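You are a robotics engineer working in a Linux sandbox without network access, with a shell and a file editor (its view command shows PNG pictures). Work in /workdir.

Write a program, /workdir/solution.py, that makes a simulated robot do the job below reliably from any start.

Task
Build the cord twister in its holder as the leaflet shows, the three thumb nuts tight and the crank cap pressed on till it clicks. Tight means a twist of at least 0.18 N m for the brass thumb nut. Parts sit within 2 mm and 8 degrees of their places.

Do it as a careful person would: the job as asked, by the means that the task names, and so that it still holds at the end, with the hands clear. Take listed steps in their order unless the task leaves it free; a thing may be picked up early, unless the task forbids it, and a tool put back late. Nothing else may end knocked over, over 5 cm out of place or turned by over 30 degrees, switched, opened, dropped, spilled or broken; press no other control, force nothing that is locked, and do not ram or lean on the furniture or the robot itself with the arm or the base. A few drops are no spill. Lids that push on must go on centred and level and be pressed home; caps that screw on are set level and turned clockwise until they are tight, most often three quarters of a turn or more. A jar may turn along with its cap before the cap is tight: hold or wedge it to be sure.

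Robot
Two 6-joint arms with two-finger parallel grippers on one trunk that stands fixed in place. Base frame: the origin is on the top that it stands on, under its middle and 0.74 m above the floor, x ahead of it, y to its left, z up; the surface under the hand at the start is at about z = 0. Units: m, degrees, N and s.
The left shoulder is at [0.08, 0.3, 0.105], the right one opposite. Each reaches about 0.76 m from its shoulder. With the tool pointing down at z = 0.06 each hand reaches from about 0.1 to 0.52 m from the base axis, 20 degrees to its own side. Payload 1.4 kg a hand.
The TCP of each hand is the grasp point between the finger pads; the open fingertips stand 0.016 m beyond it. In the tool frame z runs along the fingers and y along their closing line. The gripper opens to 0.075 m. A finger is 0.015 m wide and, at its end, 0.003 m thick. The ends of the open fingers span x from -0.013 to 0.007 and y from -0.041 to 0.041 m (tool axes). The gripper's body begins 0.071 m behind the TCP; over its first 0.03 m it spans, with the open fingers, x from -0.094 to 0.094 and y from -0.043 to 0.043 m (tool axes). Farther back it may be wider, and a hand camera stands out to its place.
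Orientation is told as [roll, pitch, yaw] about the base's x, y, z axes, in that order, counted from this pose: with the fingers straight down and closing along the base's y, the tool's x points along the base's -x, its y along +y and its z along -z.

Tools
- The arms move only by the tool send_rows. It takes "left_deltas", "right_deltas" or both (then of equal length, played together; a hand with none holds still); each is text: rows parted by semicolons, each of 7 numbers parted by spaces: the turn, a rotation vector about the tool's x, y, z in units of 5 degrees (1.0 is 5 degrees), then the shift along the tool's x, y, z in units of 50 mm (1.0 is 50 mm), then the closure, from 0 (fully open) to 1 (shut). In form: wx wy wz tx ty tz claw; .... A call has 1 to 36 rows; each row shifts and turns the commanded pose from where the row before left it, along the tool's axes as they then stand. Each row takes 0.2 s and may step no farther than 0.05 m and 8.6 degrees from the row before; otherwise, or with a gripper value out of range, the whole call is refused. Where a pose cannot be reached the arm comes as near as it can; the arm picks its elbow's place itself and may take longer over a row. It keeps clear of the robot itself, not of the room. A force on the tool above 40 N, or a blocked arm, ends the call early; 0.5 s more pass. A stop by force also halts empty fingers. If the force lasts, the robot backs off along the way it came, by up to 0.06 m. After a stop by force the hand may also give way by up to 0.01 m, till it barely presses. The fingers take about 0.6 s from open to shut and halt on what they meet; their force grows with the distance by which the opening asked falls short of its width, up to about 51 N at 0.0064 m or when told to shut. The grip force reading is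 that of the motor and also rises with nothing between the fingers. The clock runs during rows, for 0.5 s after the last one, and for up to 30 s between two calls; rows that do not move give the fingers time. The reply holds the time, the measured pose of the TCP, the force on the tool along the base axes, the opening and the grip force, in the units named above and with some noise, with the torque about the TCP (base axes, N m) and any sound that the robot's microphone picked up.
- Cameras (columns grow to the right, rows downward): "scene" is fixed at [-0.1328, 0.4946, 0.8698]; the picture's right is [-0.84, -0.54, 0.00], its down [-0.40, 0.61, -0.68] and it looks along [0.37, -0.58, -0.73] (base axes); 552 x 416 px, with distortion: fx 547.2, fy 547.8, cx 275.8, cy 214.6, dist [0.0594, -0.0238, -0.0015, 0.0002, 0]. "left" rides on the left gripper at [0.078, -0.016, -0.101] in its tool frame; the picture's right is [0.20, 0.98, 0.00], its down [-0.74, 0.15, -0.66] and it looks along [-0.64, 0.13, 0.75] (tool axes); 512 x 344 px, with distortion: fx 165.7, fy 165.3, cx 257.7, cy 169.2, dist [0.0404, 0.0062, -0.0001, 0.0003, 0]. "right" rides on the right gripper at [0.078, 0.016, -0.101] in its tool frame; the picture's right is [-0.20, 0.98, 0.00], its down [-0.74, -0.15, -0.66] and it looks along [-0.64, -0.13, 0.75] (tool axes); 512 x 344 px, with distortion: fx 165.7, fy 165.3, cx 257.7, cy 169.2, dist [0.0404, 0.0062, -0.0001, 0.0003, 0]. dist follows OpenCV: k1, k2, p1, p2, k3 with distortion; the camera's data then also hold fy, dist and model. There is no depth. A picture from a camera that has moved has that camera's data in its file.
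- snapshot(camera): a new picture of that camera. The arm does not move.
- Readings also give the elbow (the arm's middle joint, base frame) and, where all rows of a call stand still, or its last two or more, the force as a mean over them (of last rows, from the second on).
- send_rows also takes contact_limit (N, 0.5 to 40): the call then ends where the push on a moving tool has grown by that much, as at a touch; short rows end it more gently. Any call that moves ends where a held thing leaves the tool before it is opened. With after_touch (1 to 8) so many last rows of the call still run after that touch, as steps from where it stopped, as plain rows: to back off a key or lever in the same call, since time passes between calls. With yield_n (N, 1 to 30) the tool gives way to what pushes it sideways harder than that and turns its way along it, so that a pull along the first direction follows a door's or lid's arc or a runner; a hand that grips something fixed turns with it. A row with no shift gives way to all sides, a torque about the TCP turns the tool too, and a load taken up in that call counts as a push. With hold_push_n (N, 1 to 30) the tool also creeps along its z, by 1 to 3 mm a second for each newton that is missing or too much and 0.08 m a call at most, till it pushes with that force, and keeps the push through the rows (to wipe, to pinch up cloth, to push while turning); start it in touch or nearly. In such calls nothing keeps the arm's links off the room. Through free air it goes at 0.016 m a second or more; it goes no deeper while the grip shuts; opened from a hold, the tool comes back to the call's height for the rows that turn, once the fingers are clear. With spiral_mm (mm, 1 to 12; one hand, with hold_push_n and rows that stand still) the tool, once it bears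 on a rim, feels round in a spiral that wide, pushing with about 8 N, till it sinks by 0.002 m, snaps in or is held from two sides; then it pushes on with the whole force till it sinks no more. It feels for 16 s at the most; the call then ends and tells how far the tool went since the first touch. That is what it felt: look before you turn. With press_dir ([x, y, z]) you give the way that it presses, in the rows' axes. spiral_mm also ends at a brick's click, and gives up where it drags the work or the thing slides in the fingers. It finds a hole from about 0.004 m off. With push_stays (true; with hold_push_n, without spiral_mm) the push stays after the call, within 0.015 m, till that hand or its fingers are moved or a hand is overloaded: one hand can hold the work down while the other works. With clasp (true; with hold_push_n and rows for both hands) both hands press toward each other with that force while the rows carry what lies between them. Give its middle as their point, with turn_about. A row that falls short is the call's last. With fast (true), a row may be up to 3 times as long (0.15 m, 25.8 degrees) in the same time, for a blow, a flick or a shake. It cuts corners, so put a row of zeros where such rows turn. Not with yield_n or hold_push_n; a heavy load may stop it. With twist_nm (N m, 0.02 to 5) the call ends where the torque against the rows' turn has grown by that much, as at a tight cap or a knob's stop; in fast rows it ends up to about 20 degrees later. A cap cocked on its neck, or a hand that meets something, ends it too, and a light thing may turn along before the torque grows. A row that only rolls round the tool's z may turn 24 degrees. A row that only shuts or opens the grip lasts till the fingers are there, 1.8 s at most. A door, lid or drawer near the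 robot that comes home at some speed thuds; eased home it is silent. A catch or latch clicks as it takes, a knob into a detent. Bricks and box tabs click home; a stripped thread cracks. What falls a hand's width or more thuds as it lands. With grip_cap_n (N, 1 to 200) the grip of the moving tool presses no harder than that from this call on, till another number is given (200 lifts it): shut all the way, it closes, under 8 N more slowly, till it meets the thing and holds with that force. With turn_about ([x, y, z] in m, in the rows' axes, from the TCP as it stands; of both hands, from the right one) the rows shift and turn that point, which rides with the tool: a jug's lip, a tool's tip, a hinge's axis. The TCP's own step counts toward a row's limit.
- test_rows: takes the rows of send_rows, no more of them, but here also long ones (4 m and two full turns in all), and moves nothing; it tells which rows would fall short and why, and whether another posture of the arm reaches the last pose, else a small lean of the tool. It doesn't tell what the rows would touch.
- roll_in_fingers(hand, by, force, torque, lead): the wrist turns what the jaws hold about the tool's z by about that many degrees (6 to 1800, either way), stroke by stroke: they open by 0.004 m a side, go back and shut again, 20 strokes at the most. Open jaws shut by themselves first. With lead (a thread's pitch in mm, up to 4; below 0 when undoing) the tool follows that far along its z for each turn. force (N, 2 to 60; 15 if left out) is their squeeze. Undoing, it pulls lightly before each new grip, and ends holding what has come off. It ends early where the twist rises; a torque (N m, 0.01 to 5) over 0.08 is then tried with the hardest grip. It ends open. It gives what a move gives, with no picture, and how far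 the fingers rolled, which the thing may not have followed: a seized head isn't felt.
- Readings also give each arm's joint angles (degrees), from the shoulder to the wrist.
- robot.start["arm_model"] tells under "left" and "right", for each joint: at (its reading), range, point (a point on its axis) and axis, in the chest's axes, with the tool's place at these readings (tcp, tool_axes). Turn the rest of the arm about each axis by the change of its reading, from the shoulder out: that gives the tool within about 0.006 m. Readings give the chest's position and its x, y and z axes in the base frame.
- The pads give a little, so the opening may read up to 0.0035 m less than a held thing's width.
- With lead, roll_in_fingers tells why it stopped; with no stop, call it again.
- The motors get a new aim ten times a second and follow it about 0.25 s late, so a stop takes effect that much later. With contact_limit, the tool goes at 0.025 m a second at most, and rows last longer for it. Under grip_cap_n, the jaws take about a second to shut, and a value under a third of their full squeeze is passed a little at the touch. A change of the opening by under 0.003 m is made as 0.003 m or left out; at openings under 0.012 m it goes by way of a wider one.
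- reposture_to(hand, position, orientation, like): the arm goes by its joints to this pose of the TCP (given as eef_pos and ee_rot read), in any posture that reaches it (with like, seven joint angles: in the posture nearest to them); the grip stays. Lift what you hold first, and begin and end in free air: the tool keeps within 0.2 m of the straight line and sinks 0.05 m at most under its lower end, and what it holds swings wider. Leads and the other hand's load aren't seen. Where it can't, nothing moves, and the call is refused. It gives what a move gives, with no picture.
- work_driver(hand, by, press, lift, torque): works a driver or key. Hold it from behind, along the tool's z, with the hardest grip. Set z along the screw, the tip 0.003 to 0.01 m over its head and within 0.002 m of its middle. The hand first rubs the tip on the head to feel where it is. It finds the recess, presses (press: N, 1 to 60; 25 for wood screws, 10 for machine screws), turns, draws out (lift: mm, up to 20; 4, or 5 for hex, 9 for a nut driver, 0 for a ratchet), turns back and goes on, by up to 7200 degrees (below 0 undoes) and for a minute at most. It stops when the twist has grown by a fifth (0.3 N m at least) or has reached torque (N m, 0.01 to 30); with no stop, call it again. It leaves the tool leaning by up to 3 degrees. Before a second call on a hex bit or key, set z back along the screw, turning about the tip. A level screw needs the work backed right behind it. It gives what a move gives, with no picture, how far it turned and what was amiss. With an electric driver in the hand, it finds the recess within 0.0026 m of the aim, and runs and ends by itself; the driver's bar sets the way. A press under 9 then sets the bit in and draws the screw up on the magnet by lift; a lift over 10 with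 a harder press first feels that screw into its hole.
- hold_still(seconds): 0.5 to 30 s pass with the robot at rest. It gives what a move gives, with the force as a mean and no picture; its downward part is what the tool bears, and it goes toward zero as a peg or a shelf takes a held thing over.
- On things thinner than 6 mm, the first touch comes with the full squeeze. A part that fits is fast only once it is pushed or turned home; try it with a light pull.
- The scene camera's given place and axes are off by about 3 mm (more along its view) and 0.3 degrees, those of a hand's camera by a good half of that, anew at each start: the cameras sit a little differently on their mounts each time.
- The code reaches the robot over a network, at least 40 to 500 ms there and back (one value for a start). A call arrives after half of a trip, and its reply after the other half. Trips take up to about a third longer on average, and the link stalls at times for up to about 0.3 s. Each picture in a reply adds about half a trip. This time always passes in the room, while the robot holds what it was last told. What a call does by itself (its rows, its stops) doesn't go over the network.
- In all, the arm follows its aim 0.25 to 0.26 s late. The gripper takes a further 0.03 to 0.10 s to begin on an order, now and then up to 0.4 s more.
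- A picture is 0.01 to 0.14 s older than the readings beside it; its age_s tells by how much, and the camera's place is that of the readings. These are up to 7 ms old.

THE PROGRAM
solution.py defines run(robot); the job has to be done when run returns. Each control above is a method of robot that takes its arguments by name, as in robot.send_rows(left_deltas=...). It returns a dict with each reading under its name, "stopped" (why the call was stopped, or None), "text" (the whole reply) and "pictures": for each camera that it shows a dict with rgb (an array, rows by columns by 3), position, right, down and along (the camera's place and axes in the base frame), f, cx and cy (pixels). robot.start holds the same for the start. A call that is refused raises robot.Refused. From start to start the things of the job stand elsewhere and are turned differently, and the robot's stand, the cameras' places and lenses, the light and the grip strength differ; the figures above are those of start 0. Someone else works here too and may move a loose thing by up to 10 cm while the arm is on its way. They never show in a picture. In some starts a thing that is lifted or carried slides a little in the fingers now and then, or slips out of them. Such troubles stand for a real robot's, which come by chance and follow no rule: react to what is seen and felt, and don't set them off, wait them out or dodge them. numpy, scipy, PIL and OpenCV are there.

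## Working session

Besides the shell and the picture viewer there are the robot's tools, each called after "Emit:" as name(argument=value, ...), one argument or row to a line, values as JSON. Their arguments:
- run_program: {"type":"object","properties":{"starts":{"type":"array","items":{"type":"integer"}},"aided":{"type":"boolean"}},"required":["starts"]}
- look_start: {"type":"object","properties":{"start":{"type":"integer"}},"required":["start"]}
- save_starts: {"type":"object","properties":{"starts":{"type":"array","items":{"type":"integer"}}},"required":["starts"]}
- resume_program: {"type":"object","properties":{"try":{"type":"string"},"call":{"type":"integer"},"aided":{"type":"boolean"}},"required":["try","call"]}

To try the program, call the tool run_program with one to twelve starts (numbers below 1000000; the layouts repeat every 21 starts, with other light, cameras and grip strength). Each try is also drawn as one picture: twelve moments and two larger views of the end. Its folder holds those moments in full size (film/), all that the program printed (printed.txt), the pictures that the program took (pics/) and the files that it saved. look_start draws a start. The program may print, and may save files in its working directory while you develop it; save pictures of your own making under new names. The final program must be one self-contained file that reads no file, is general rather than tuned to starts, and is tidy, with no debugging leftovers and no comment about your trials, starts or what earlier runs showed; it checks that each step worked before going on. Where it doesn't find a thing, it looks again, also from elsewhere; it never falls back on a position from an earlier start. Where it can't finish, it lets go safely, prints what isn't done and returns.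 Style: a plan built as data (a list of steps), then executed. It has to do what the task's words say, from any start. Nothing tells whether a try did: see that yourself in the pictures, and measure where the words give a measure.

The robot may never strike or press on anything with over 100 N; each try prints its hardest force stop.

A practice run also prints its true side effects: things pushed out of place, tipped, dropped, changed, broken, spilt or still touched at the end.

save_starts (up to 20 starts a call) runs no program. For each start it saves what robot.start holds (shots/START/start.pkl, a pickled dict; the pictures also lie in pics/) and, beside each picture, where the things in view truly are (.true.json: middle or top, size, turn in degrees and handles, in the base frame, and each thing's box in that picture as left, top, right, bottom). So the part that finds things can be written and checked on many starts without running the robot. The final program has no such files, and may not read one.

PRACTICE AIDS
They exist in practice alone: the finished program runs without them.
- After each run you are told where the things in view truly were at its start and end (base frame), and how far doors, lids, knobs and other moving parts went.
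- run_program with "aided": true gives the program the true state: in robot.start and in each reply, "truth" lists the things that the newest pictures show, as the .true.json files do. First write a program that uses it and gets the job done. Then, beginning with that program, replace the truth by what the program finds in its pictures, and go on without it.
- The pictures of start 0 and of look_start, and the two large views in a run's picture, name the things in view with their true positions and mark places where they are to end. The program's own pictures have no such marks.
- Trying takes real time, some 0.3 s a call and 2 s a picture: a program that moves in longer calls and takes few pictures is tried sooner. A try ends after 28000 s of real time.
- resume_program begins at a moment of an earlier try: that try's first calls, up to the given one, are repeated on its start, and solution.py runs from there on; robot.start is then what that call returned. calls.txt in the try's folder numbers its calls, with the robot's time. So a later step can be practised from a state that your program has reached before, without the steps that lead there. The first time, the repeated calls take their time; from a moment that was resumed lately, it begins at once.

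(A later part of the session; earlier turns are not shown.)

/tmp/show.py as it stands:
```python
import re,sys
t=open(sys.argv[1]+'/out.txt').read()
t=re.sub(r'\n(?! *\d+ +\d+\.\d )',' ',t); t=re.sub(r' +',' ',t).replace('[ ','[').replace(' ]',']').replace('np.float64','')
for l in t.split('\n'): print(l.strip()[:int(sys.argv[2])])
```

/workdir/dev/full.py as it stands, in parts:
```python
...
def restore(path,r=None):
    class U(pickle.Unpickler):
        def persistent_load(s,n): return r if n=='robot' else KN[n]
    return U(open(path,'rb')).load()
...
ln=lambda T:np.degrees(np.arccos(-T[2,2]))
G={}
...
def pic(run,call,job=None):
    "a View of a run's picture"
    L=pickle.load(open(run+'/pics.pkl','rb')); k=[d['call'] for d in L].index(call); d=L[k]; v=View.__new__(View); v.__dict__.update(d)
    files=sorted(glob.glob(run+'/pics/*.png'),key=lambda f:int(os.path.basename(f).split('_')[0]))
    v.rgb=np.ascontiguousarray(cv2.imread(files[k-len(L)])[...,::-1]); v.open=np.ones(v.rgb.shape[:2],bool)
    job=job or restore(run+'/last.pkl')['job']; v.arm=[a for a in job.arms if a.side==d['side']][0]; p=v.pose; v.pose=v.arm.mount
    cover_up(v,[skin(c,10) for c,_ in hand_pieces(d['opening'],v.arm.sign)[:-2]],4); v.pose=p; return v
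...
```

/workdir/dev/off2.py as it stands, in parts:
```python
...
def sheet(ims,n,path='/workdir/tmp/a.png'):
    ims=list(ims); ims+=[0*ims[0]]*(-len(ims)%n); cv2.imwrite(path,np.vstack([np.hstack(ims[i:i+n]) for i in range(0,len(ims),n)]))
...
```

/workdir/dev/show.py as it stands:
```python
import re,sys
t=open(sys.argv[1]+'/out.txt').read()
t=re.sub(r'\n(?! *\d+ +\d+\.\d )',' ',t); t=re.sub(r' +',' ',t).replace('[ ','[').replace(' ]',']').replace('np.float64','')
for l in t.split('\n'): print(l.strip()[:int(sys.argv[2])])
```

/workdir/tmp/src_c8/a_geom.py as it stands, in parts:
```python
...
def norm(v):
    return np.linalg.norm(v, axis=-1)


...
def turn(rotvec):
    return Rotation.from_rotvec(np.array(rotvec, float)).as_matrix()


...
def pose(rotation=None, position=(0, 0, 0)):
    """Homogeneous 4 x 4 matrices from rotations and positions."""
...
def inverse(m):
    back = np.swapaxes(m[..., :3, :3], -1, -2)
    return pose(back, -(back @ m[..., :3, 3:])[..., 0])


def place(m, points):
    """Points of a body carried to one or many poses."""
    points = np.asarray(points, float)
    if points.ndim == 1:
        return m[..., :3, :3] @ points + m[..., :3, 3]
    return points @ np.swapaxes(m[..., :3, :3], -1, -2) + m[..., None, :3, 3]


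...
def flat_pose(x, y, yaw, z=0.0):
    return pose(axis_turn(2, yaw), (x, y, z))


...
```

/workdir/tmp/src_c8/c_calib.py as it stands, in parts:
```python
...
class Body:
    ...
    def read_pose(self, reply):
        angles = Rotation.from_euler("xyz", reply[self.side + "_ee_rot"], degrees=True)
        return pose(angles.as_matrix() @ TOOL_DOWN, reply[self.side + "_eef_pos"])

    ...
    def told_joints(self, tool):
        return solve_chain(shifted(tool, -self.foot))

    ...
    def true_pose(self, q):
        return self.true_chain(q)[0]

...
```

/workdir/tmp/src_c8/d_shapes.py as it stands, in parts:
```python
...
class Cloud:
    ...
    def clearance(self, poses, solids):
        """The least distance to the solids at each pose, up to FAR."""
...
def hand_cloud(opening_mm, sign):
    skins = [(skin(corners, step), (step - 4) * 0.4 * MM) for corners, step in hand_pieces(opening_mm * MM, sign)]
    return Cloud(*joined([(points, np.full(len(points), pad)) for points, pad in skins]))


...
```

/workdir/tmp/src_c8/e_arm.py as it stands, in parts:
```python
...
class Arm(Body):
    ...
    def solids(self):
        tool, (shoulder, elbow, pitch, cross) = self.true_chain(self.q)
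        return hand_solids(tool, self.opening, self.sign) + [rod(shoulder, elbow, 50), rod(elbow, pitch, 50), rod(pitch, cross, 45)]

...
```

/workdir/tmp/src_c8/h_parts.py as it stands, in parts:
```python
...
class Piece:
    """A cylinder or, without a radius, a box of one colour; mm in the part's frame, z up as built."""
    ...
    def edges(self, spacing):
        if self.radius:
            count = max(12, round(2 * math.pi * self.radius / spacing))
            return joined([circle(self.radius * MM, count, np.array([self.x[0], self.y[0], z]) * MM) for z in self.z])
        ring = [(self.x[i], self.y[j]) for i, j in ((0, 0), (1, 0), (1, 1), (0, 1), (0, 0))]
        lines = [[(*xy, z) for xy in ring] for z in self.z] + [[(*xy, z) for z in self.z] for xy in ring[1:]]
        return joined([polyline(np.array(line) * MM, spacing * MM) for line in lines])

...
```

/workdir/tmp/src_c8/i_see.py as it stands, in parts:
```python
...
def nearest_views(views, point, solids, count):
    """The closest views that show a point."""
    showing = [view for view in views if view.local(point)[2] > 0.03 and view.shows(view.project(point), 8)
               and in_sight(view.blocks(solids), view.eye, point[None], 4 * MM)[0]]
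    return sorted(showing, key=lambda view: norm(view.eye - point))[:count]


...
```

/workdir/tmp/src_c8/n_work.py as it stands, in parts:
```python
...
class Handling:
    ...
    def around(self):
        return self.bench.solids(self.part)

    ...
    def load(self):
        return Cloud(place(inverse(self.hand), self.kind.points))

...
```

```bash
cd /workdir; cat > tmp/t90.py <<'E'
import sys;sys.path.insert(0,'/workdir/dev')
from full import *
run,a,b=sys.argv[1],int(sys.argv[2]),int(sys.argv[3])
C=pickle.load(open('runs/'+run+'/calls.pkl','rb')); job=restore('runs/'+run+'/last.pkl')['job']; G['job']=job
cmd={}
A={x.side:x for x in job.arms}
D=pickle.load(open('tmp/bench_2.pkl','rb'))
for n,name,kw,r in C:
    if name!='send_rows': continue
    side=[k for k in kw if 'deltas' in k][0][:-7]; arm=A[side]
    rows=np.array([x.split() for x in kw[side+'_deltas'].split(';')],float)
    read=arm.read_pose(r)
    if side not in cmd: cmd[side]=None
    if cmd[side] is not None:
        for v in rows: cmd[side]=cmd[side]@pose(turn(v[:3]*ROW_TURN),v[3:6]*ROW_SHIFT)
    if cmd[side] is None: cmd[side]=read
    if a<=n<=b:
        T=arm.true_pose(arm.told_joints(read)); L=inverse(job.origin)@T
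        print(n,side[0],len(rows),L[:3,3]/MM,'lean %.1f'%ln(T),'F',np.array(r[side+'_ft_force']),'T',np.round(r[side+'_ft_torque'],2).tolist(),'op%.1f'%(r[side+'_opening']/MM))
E
python tmp/t90.py 041_start37 95 140; python dev/show.py runs/041_start37 200 | grep '!' | head
```

```text
95 r 19 [32.9  0.9 94.5] lean 0.2 F [-5.7 -1.8 -2.3] T [0.02, -0.06, -0.06] op15.4
97 r 2 [34.9  0.2 91.7] lean 0.8 F [-1.1 -0.5 -0.6] T [0.06, -0.03, -0.03] op15.4
99 r 2 [36.6 -1.4 91.1] lean 0.6 F [ 0.4 -0.1  0.4] T [0.0, 0.02, -0.03] op15.4
101 r 9 [36.4 -1.9 76.7] lean 1.1 F [0.6 0.9 1.2] T [0.0, 0.04, -0.05] op15.4
103 r 5 [36.7 -1.8 75.3] lean 1.1 F [1.5 0.8 2.9] T [-0.05, 0.07, 0.0] op15.4
104 r 8 [36.2 -1.4 73.8] lean 1.0 F [3.1 1.1 9.7] T [-0.05, 0.03, 0.02] op15.4
106 r 3 [35.4 -0.3 75.5] lean 0.8 F [-1.6 -1.3 -0.8] T [-0.03, 0.01, 0.04] op15.4
107 r 1 [36.1 -0.7 75.5] lean 0.6 F [1.2 0.1 0.5] T [-0.01, 0.12, 0.0] op23.5
108 r 3 [35.3 -1.1 93.2] lean 1.0 F [-2.9 -2.2 -2.3] T [0.02, -0.03, 0.0] op23.5
110 r 23 [114.6  81.5  47.2] lean 0.3 F [-1.1 -1.2 -0.1] T [0.05, 0.01, 0.01] op23.5
111 r 1 [114.5  81.9  46.2] lean 0.3 F [6.8 3.5 0.7] T [-0.02, 0.07, 0.01] op31.4
113 r 2 [115.6  83.1  34.1] lean 0.6 F [-3.  -2.5 -0.4] T [0.01, -0.04, 0.04] op31.4
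114 r 2 [115.2  82.9  28. ] lean 0.4 F [ 0.2 -0.6  0.5] T [-0.01, 0.04, -0.01] op31.4
115 r 1 [115.4  83.   27.3] lean 0.4 F [-0.9  0.3  0.8] T [-0.03, 0.03, 0.01] op31.4
116 r 1 [115.   82.8  25.6] lean 0.3 F [0.9 0.7 0. ] T [0.01, 0.03, -0.02] op31.4
117 r 1 [115.   82.8  25.6] lean 0.2 F [4.4 2.7 2.8] T [-0.02, 0.08, 0.05] op15.4
118 r 4 [113.9  81.9  42. ] lean 0.5 F [-0.7 -0.7 -1.5] T [0.02, -0.04, -0.02] op15.4
119 r 23 [-19.   33.4  94.4] lean 0.3 F [1.7 1.3 1. ] T [-0.04, -0.01, 0.05] op15.4
121 r 2 [-17.9  31.6  92.3] lean 0.2 F [-1.  -0.1 -0.4] T [0.01, 0.0, 0.0] op15.4
123 r 2 [-17.2  30.5  89.9] lean 0.2 F [ 0.2 -0.6  0.4] T [0.02, 0.03, 0.02] op15.4
125 r 9 [-17.6  29.8  80.6] lean 0.4 F [-0.6 -0.3  2.8] T [-0.01, -0.17, -0.01] op15.4
127 r 5 [-17.4  29.8  80.3] lean 0.4 F [0.4 1.5 4.1] T [0.03, -0.19, -0.03] op15.4
128 r 11 [-17.5  30.   80.2] lean 0.5 F [-0.5 -0.6  4. ] T [0.09, -0.26, -0.03] op15.4
130 r 11 [-17.8  30.4  80. ] lean 0.4 F [ 0.2 -0.1  4.9] T [0.11, -0.18, -0.01] op15.4
132 r 11 [-17.6  30.5  80.5] lean 0.6 F [1.7 1.2 5.6] T [0.07, -0.21, -0.05] op15.4
134 r 11 [-17.7  30.6  80.2] lean 0.5 F [1.  0.5 5. ] T [0.04, -0.19, -0.02] op15.4
136 r 11 [-18.1  31.2  80. ] lean 0.3 F [-4.8 -2.5  1.9] T [0.13, -0.23, 0.02] op15.4
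138 r 11 [-18.1  31.7  80.2] lean 0.5 F [-0.7 -2.   3.4] T [0.17, -0.27, -0.02] op15.4
140 r 11 [-18.1  32.   80.8] lean 0.6 F [-0.1  0.4  4.3] T [0.05, -0.14, -0.01] op15.4
1288 2128.1 ! send_rows {} None ["right hand out of reach, approached as far as the arm can: row 1 (row 1: the arm would meet the robot's body; short by 0.004 m and 0.0 degrees)"]
```

```bash
cd /workdir; sed -n 1,151p src/d_shapes.py
```

```text
# ---------------------------------------------------------------- keeping clear of things

WORLD = np.eye(4)


def block(frame, x, y, z, radius=0):
    """A solid given by its ranges (mm) in a frame, grown sideways by a radius."""
    ranges = np.array([x, y, z], float) * MM
    back = inverse(frame @ pose(position=ranges.mean(1)))
    return np.concatenate([back[:3].ravel(), np.ptp(ranges, axis=1) / 2, [radius * MM]])


def post(frame, radius, z, at=(0, 0)):
    return block(frame, [at[0]] * 2, [at[1]] * 2, z, radius)


def rod(a, b, radius):
    return post(pose(shortest_turn(UP, b - a), a), radius, (-radius / 2, norm(b - a) / MM + radius / 2))


def solid_depth(solids, local):
    x, y, z = (np.abs(local[k]) - solids[..., 12 + k] for k in range(3))
    side = np.sqrt(np.maximum(x, 0) ** 2 + np.maximum(y, 0) ** 2) + np.minimum(np.maximum(x, y), 0) - solids[..., 15]
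    return np.sqrt(np.maximum(side, 0) ** 2 + np.maximum(z, 0) ** 2) + np.minimum(np.maximum(side, z), 0)


def signed_distance(solids, points):
    """Distances of points (..., 3) from each of the solids; negative inside."""
    solids, points = np.reshape(solids, (-1, 16)).astype(np.float32), np.asarray(points, np.float32)
    flat = points.reshape(-1, 3)
    local = [flat @ solids[:, 4 * k:4 * k + 3].T + solids[:, 4 * k + 3] for k in range(3)]
    return solid_depth(solids, local).reshape(points.shape[:-1] + (len(solids),))


class Cloud:
    """Points on a moving body, each with the room that it wants around it."""

    FAR = 0.03

    def __init__(self, points, pads=0.0):
        rows = np.c_[points, np.broadcast_to(pads, len(points))]
        rows = np.resize(rows, (32 * -(-len(rows) // 32), 4))
        rows = rows[spatial.cKDTree(rows[:, :3], leafsize=4).indices].reshape(32, -1, 4).astype(np.float32)
        self.points, self.pads = rows[..., :3], rows[..., 3]
        nearest = norm(self.points - self.points.mean(1, keepdims=True)).argmin(1)
        self.middles = self.points[np.arange(32), nearest]
        self.radii = (norm(self.points - self.middles[:, None]) + self.pads).max(1)

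    def clearance(self, poses, solids):
        """The least distance to the solids at each pose, up to FAR."""
        poses, solids = np.reshape(poses, (-1, 4, 4)).astype(np.float32), np.reshape(solids, (-1, 16)).astype(np.float32)
        least = np.full(len(poses), self.FAR)
        for first in range(0, len(poses), 64):
            some = poses[first:first + 64]
            rough = signed_distance(solids, place(some, self.middles))
            bound = rough.min((1, 2), initial=self.FAR)
            which, group, solid = np.nonzero(rough - self.radii[:, None] < bound[:, None, None])
            frames = solids[solid, :12].reshape(-1, 3, 4) @ some[which]
            local = frames[..., :3] @ self.points[group].transpose(0, 2, 1) + frames[..., 3:]
            fine = solid_depth(solids[solid, None], local.transpose(1, 0, 2)) - self.pads[group]
            np.minimum.at(least, first + which, fine.min(1, initial=self.FAR))
        return least


def frustum(first, second):
    """Corners (2, 2, 2, 3) between two level rectangles, each given as z, x range and y range in mm."""
    return np.array([[[(x, y, z) for y in ys] for x in xs] for z, xs, ys in (first, second)], float) * MM


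def skin(corners, spacing):
    """Points on the faces of a frustum."""
    counts = [2 + int(norm(np.diff(corners, axis=k)).max() / (spacing * MM)) for k in range(3)]
    blends = [np.linspace((1, 0), (0, 1), count) for count in counts]
    points = np.einsum("ia,jb,kc,abcx->ijkx", *blends, corners)
    outer = np.ones(counts, bool)
    outer[1:-1, 1:-1, 1:-1] = False
    return points[outer]


FINGER = ((16, -6.5, 7.5, 2.5), (-1, -17.5, 8, 4.5), (-12, -27, 8, 6.5), (-29, -37, 8, 13),
          (-41, -52, 8.5, 18), (-53, -96, 9, 24), (-70, -96, 9, 26))
OPEN = 0.075


def hand_pieces(opening, sign):
    """The hand as frustums in the tool frame, each with its sampling step (mm)."""
    half, pieces = opening / 2 / MM, []
    for side in (1, -1):
        levels = [(z, (back, front), (side * half, side * (half + thick))) for z, back, front, thick in FINGER]
        pieces += [(frustum(a, b), step) for a, b, step in zip(levels, levels[1:], (4, 4, 6, 8, 12, 14))]
    for x, y, z in (((-98, 12), (-46, 46), (-92, -60)), ((-76, -12), (-32, 32), (-205, -92)),
                    ((58, 96), (16 * sign - 20, 16 * sign + 20), (-124, -84)), ((-12, 70), (-12, 20), (-135, -100))):
        pieces.append((frustum((z[0], x, y), (z[1], x, y)), 16))
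    return pieces


@functools.lru_cache(maxsize=None)
def hand_cloud(opening_mm, sign):
    skins = [(skin(corners, step), (step - 4) * 0.4 * MM) for corners, step in hand_pieces(opening_mm * MM, sign)]
    return Cloud(*joined([(points, np.full(len(points), pad)) for points, pad in skins]))


def cover_up(view, outlines, margin):
    """Marks the pixels behind convex point sets as showing nothing of the table."""
    mask = np.zeros(view.open.shape, np.uint8)
    for points in outlines:
        ahead = points[view.local(points)[:, 2] > 0.012]
        if len(ahead) > 2:
            cv2.fillConvexPoly(mask, cv2.convexHull(np.rint(view.project(ahead)).astype(np.int32)), 1)
    view.open &= cv2.dilate(mask, np.ones((2 * margin + 1,) * 2, np.uint8)) == 0


def first_hits(solids, eye, points):
    """Where the sight lines to points first enter each solid: 0 at the eye, 1 at the point, else infinite."""
    solids = np.reshape(solids, (-1, 16))
    frames, radius = solids[:, :12].reshape(-1, 3, 4), solids[:, 15]
    start = frames[:, :, :3] @ eye + frames[:, :, 3]
    way = ((points - eye) @ frames[:, :, :3].reshape(-1, 3).T).reshape(len(points), len(solids), 3) + 1e-12
    spread = (solids[:, 12:15] + radius[:, None] * (1, 1, 0)) / np.abs(way)
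    enter, leave = (-start / way - spread).max(-1), (-start / way + spread).min(-1)
    square = dot(way[..., :2], way[..., :2])
    middle = -dot(start[:, :2], way[..., :2]) / square
    outer = norm(solids[:, 12:14]) + radius
    half = np.sqrt(np.maximum(middle ** 2 - (dot(start[:, :2], start[:, :2]) - outer ** 2) / square, 0))
    enter, leave = np.maximum(enter, middle - half), np.minimum(leave, middle + half)
    return np.where((enter < leave) & (enter > 0), enter, np.inf)


def in_sight(solids, eye, points, depth=0.3 * MM):
    """Whether no solid lies more than a small depth before the points."""
    return (1 - first_hits(solids, eye, points).min(1, initial=np.inf)) * norm(points - eye) < depth


def hand_solids(tool, opening, sign):
    ranges = [np.stack([corners.min((0, 1, 2)), corners.max((0, 1, 2))], 1) for corners, _ in hand_pieces(opening, sign)]
    return [block(tool, *(sides / MM)) for sides in ranges]


def segment_gap(points, a, b):
    """Distances of points (n, k, 3) from segments (n, 3)."""
    way, offset = (b - a)[:, None], points - a[:, None]
    return norm(offset - way * np.clip(dot(offset, way) / dot(way, way), 0, 1)[..., None])


def carried(solids, frames):
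    """Solids of a body, carried to one or many poses."""
    moved = solids[:, :12].reshape(-1, 3, 4) @ inverse(frames)[..., None, :, :]
    moved = moved.reshape(moved.shape[:-2] + (12,))
    return np.concatenate([moved, np.broadcast_to(solids[:, 12:], moved.shape[:-1] + (4,))], -1)
```

```bash
cd /workdir; cat > tmp/t91.py <<'E'
import sys;sys.path.insert(0,'/workdir/dev')
from full import *
for run,ns in (('041_start37',(125,127,128,130,285,287,302,104)),('041_start32',(655,657,658,686,688,990,993)),('041_start47',(424,426,427,453,475,384,501))):
    C=pickle.load(open('runs/'+run+'/calls.pkl','rb')); job=restore('runs/'+run+'/last.pkl')['job']; A={x.side:x for x in job.arms}
    for n,name,kw,r in C:
        if n in ns and name=='send_rows':
            side=[k for k in kw if 'deltas' in k][0][:-7]; arm=A[side]; T=arm.true_pose(arm.told_joints(arm.read_pose(r)))
            tips=place(inverse(T)@job.origin,np.c_[STUDS,[106]*3]*MM)/MM; F=np.array(r[side+'_ft_force']); M=np.array(r[side+'_ft_torque'])
            print(run[-2:],n,side[0],'z%.1f'%(T[2,3]/MM),[t for t in tips if norm(t[:2])<60],'Fz',F[2],'M',np.round(T[:3,:3].T@M,2).tolist(),'clear %.1f'%(hand_cloud(16,arm.sign).clearance(T[None],np.array(PADDLE.solids(job.origin)[2:]))[0]/MM))
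E
python tmp/t91.py
```

```text
37 104 r z73.8 [array([-14. ,  45.4, -32.1]), array([ 31.3, -32.4, -31.8])] Fz 9.7 M [0.03, 0.05, -0.02] clear 15.6
37 125 r z80.6 [array([-45.2,  -8.6, -25.7]), array([ 44.8,  -8.5, -25.2])] Fz 2.8 M [0.08, -0.15, 0.01] clear 4.6
37 127 r z80.3 [array([-45.1,  -8.4, -26. ]), array([ 45. ,  -8.5, -25.5])] Fz 4.1 M [0.06, -0.18, 0.03] clear 4.3
37 128 r z80.2 [array([-45. ,  -8.7, -26.2]), array([ 45.1,  -8.6, -25.5])] Fz 4.0 M [0.03, -0.27, 0.03] clear 4.2
37 130 r z80.0 [array([-45.1,  -9.2, -26.3]), array([ 45. ,  -9. , -25.8])] Fz 4.9 M [-0.02, -0.21, 0.01] clear 4.2
37 285 r z80.7 [array([-45.5,  -9.3, -26.7]), array([ 44.5,  -9.5, -24. ])] Fz 1.6 M [0.04, -0.25, 0.04] clear 4.5
37 287 r z80.3 [array([-45.4,  -9.4, -26.9]), array([ 44.6,  -9.6, -24.5])] Fz 4.0 M [0.04, -0.16, 0.03] clear 4.4
37 302 r z81.1 [array([-44.5,  -9.4, -26.4]), array([ 45.5,  -9.6, -23.4])] Fz 2.2 M [-0.04, -0.01, 0.01] clear 3.8
32 655 r z81.7 [array([-42.6, -13.3, -25.3]), array([ 35.7,  31.2, -23.3])] Fz 2.1 M [0.07, -0.09, -0.02] clear 3.0
32 657 r z81.3 [array([-43.1, -13.2, -25.7]), array([ 35.2,  31.4, -23.9])] Fz 3.8 M [-0.0, -0.13, 0.01] clear 3.0
32 658 r z81.4 [array([-42.5, -13. , -25.7]), array([ 35.8,  31.4, -23.6])] Fz 3.1 M [-0.03, -0.18, -0.0] clear 2.6
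32 686 r z81.3 [array([-42.3, -13.6, -25.5]), array([ 36.1,  30.7, -24.1])] Fz 3.4 M [-0.04, -0.13, 0.02] clear 2.7
32 688 r z80.9 [array([-41.9, -13.6, -25.9]), array([ 36.5,  30.7, -24.5])] Fz 4.1 M [0.03, -0.16, -0.01] clear 2.1
32 990 r z82.5 [array([-20. , -32.5, -30.6]), array([ 25. ,  44.3, -16.6])] Fz 0.1 M [0.01, 0.05, -0.02] clear 6.0
32 993 r z77.0 [array([-18.1, -33.2, -35.4]), array([ 27.1,  43.5, -22.1])] Fz 6.0 M [0.02, 0.03, 0.03] clear 3.7
47 384 r z75.2 [array([ 41.8,  26. , -29.9]), array([-21.6, -38.1, -31.1])] Fz 7.5 M [0.05, -0.06, -0.02] clear 10.5
47 424 l z81.8 [array([ 46.1,  11.3, -22.6]), array([-43.9,  10.5, -25.7])] Fz -0.4 M [-0.05, -0.03, -0.06] clear 3.7
47 426 l z81.6 [array([ 46.8,  11. , -22.6]), array([-43.2,  10.1, -25.9])] Fz 4.2 M [0.16, -0.17, -0.05] clear 3.1
47 427 l z81.4 [array([ 46.4,  11.1, -22.9]), array([-43.6,  10.5, -26.1])] Fz 4.6 M [0.16, -0.26, -0.1] clear 3.3
47 453 l z82.3 [array([ 46.2,  10.6, -22.2]), array([-43.9,  10.4, -25.3])] Fz 0.3 M [0.04, -0.05, 0.01] clear 4.0
47 475 l z76.5 [array([ 45.2,  11.7, -30. ]), array([-44.9,  11.4, -28.9])] Fz 8.1 M [0.04, -0.36, -0.1] clear 2.5
47 501 r z74.1 [array([-21.9, -40.4, -31.7]), array([  1.2,  46.6, -32.1])] Fz 8.8 M [-0.03, 0.07, 0.04] clear 11.8
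```

```bash
cd /workdir; cat > tmp/t92.py <<'E'
import sys;sys.path.insert(0,'/workdir/dev')
from full import *
run='runs/041_start25'; L=pickle.load(open(run+'/pics.pkl','rb')); job=restore(run+'/last.pkl')['job']; O=job.origin
ims=[]
cs=[d['call'] for d in L if d['call']>86]
V=[pic(run,c,job) for c in cs]
V.sort(key=lambda v:norm(v.eye-place(O,(0,0,.03))))
for v in V[:2]+V[5:7]:
    im,d=around(v,place(O,(-.02,0,.04)),.26,600,.8); ims.append(im)
sheet(ims,2)
E
python tmp/t92.py
```

```text
(no output)
```

View /workdir/tmp/a.png

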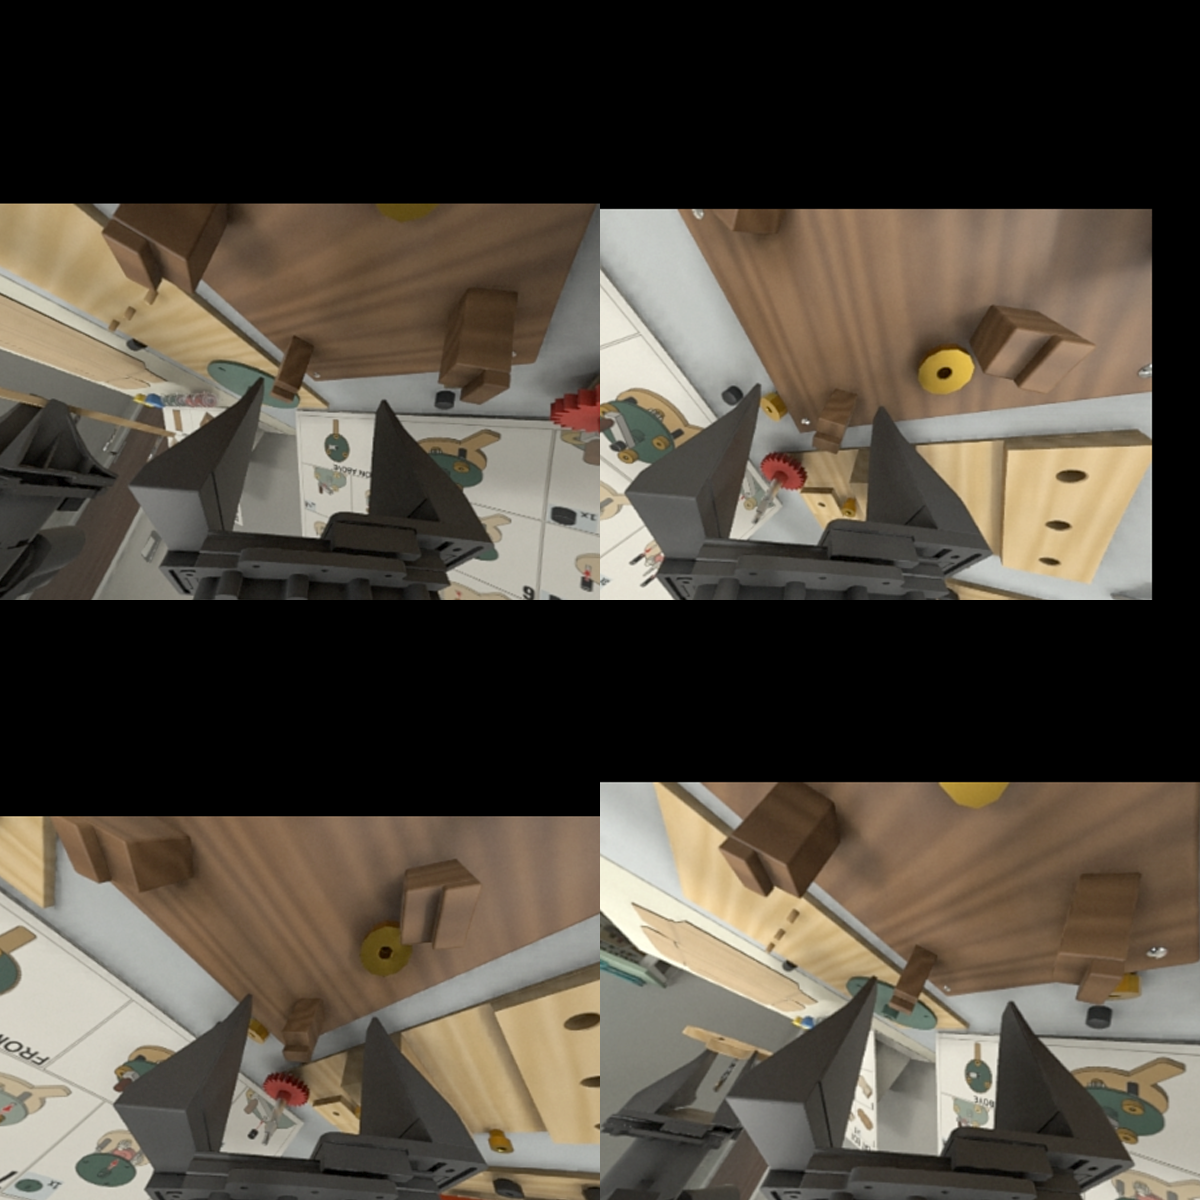

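```bash
cd /workdir; p(){ python dev/show.py runs/041_start$1 100 | awk -v a=$2 -v b=$3 '$1>=a && $1<=b' | cut -d' ' -f1,3- | sed 's/ miss//' | tr '\n' '|' ; echo; echo; }; p 47 325 345; p 32 321 374; p 32 392 422; p 32 583 638; python tmp/t90.py 041_start47 323 337;  python tmp/t90.py 041_start32 319 332
cat > tmp/t92.py <<'E'
import sys;sys.path.insert(0,'/workdir/dev')
from full import *
ims=[]
for run in ('runs/041_start25','runs/041_start33','runs/041_start27'):
  L=pickle.load(open(run+'/pics.pkl','rb')); job=restore(run+'/last.pkl')['job']; O=job.origin
  cs=[d['call'] for d in L if d['call']>101]
  V=[pic(run,c,job) for c in cs]
  for tgt,pcs,F in (((-.111,0,.052),[Piece(0,(10,50),x=(-122,-100),y=(-26,26)),Piece(0,(50,59),x=(-122,-100),y=(16,26)),Piece(0,(50,59),x=(-122,-100),y=(-26,-16))],O),((.068,0,.052),[Piece(0,(10,50),x=(58,79),y=(-9.5,9.5)),Piece(0,(50,56),x=(69,79),y=(-9.5,9.5))],O@flat_pose(0,0,150*DEG))):
    p=place(F,tgt); W=nearest_views(V,p,np.zeros((0,16)),2)
    for v in W:
        im,d=around(v,p,.07 if F is O else .05,300,.7)
        for pc in pcs: d(place(F,pc.edges(2)[0]),r=1)
        ims.append(im)
sheet(ims,4)
E
python tmp/t92.py
```

```text
325 measure [0.4 0.5 0.5 0.1 0.4 -0.1] sd [0.6 0.5 0.3] off [0. 0. 0.] 0s|327 [-0.2 0.7 15.]|329 [-0.5 -0.4 11.]|331 [-1.7 0.3 5.5]|333 [-0.9 -1. 1.]|336 [-0.2 0.3 -0.5]|345 PADDLE True [-0.1 0.1 0. 0. 0. 0.1] [] 3s|345 STEP s5 bush 1 cpu293|345 PLAN bush[147 21 9] t0 s0.81 right c3.1 g17 o31 [-0. -0. 26.] leans 0 0 to [36 0 51] t0 d|

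321 measure [2.3 0.1 0.4 0.2 1.8 0.9] sd [1.1 0.6 0.4] off [0. 0. 0.] 0s|323 [-2.6 -1.3 11.3]|325 [-1.9 -1.4 10.3]|327 [-0.1 1.8 6.3]|329 [0.3 1.6 8.2]|331 [1. -0.3 8.7]|333 [0.2 -1. 8.8]|335 [-0.7 -0.7 8.5]|337 [0.2 -0.3 8.6]|339 [-1. -0.1 8.8]|341 [-1. -0. 8.9]|343 [-1.8 -0.5 8.8]|345 [-1.9 -0.2 8.8]|347 [0.3 1.1 8.6]|349 [-2.5 -0.9 8.8]|351 [-2.2 0.9 8.8]|353 [-2.1 -0.9 9.1]|355 [-3. -1. 8.7]|357 [-1.7 -1.6 8.5]|359 [-3.7 -1.1 8.7]|361 [-1.7 0.8 8.6]|363 [-1.1 -1.2 8.6]|365 [-2.7 -0.2 8.9]|365 TROUBLE a paddle did not find its seat|374 PADDLE False [-4.9 -0.6 2.9 0.1 4.1 1.] [] 4s|374 TROUBLE paddle in its holder: the paddle does not sit in its holder|

392 measure [-0.1 -0.7 -0.2 0.3 0.1 0.2] sd [1.1 0.6 0.4] off [0. 0. 0.] 0s|394 [-2.5 -1.9 12.4]|396 [-1.9 -1.7 10.7]|398 [-0.7 1.8 7.5]|400 [-1. 1.3 7.2]|402 [0.8 -1.1 5.4]|404 [0.1 -0.7 4.9]|406 [0.8 -1.3 4.9]|408 [0.9 0.7 5.7]|410 [-0.4 -0.5 4.1]|413 [0.3 -0.4 1.6]|422 PADDLE False [1.5 -3.7 2.8 -3.1 -1. -0.5] [] 4s|422 TROUBLE paddle in its holder: the paddle does not sit in its holder|

583 measure [-1.1 -0. 0.7 0.3 0.1 -0.2] sd [0.9 0.6 0.3] off [0. 0. 0.] 0s|585 [-2.3 -4.2 11.9]|587 [-0.8 -1.5 10.7]|589 [-1.5 0.6 5.8]|591 [1.1 2.1 6.8]|593 [-0.5 1.8 6.9]|595 [-1. -1.5 4.4]|597 [1.3 1.6 6.6]|599 [0.2 -0.7 5.3]|601 [1.4 -1.3 4.6]|603 [0.5 1.1 7.]|605 [-0.7 -1.2 4.]|607 [1.6 1.8 6.4]|609 [1.2 1.3 6.2]|611 [1.9 -1.2 6.4]|613 [1. -0.7 6.4]|615 [2.1 -1.8 3.8]|618 [0.6 0.1 0.7]|620 [-0.8 -0.6 -2.]|623 [0.6 0.1 -2.1]|625 [0.8 0.2 -2.4]|627 [1.2 -0.4 -3.]|629 [1.2 -0.5 -3.4]|629 TROUBLE a paddle did not find its seat|638 PADDLE True [0.9 -0.7 0. 0. 0. -0.] [] 5s|638 STEP s5 bush 1 cpu362|638 PLAN bush[-162 145 9] t0 s0.74 right c0.9 g17 o31 [-0. -0. 26.] leans 0 0 to [36 0 51] t0|

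323 l 22 [-115.5  518.7  222.8] lean 49.8 F [ 1.6 -1.5 -1.4] T [0.03, -0.01, 0.04] op31.6
324 r 12 [-87.6  -2.7  87.3] lean 7.1 F [-0.8 -0.8 -1.9] T [0.04, 0.12, 0.02] op29.4
326 r 4 [-84.6   0.4  79.8] lean 7.6 F [ 0.4  0.  -1.6] T [0.03, 0.14, 0.01] op29.4
328 r 2 [-84.8  -0.5  75.9] lean 7.5 F [ 0.7 -0.1  0.3] T [0.0, 0.16, 0.0] op29.4
330 r 9 [-85.8   0.2  70.6] lean 7.3 F [-1.4 -2.5  1.9] T [0.1, -0.03, 0.01] op29.4
332 r 12 [-84.6  -0.6  66.6] lean 7.0 F [0.7 0.  0.1] T [0.09, -0.04, -0.02] op29.4
334 r 5 [-84.7  -0.7  64.2] lean 7.2 F [0.8 1.8 1.5] T [0.1, -0.18, -0.01] op29.4
335 r 3 [-84.9  -0.4  64.2] lean 7.2 F [ 0.3 -0.6  1.5] T [0.05, -0.11, 0.01] op29.4
337 r 1 [-84.4  -0.7  64.3] lean 7.2 F [-1.9 -2.1 -2.1] T [0.05, -0.01, -0.03] op29.4
319 l 20 [-107.4  512.   220.8] lean 47.5 F [1.1 1.8 2.6] T [-0.09, 0.06, -0.05] op33.5
320 r 12 [-91.1  -1.3  84.8] lean 7.0 F [0.5 0.9 0.6] T [0.03, 0.13, 0.0] op29.4
322 r 4 [-87.9  -1.5  73.9] lean 8.0 F [ 0.2  0.4 -0.9] T [-0.02, 0.15, 0.0] op29.4
324 r 2 [-87.1  -1.5  73. ] lean 7.9 F [-1.3 -1.4 -3.1] T [-0.01, 0.12, -0.01] op29.4
326 r 9 [-85.5   1.   68.7] lean 8.2 F [-0.5 -0.1  2.4] T [0.15, -0.17, -0.03] op29.4
328 r 12 [-85.1   0.4  70.6] lean 8.2 F [-0.2  1.4  3.1] T [-0.09, 0.19, 0.0] op29.4
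330 r 12 [-84.6  -0.8  70.9] lean 8.3 F [1.3 1.3 4.9] T [-0.14, 0.27, -0.01] op29.4
332 r 12 [-85.5  -1.7  70.8] lean 8.4 F [1.1 1.7 3.8] T [-0.13, 0.28, 0.02] op29.4
```

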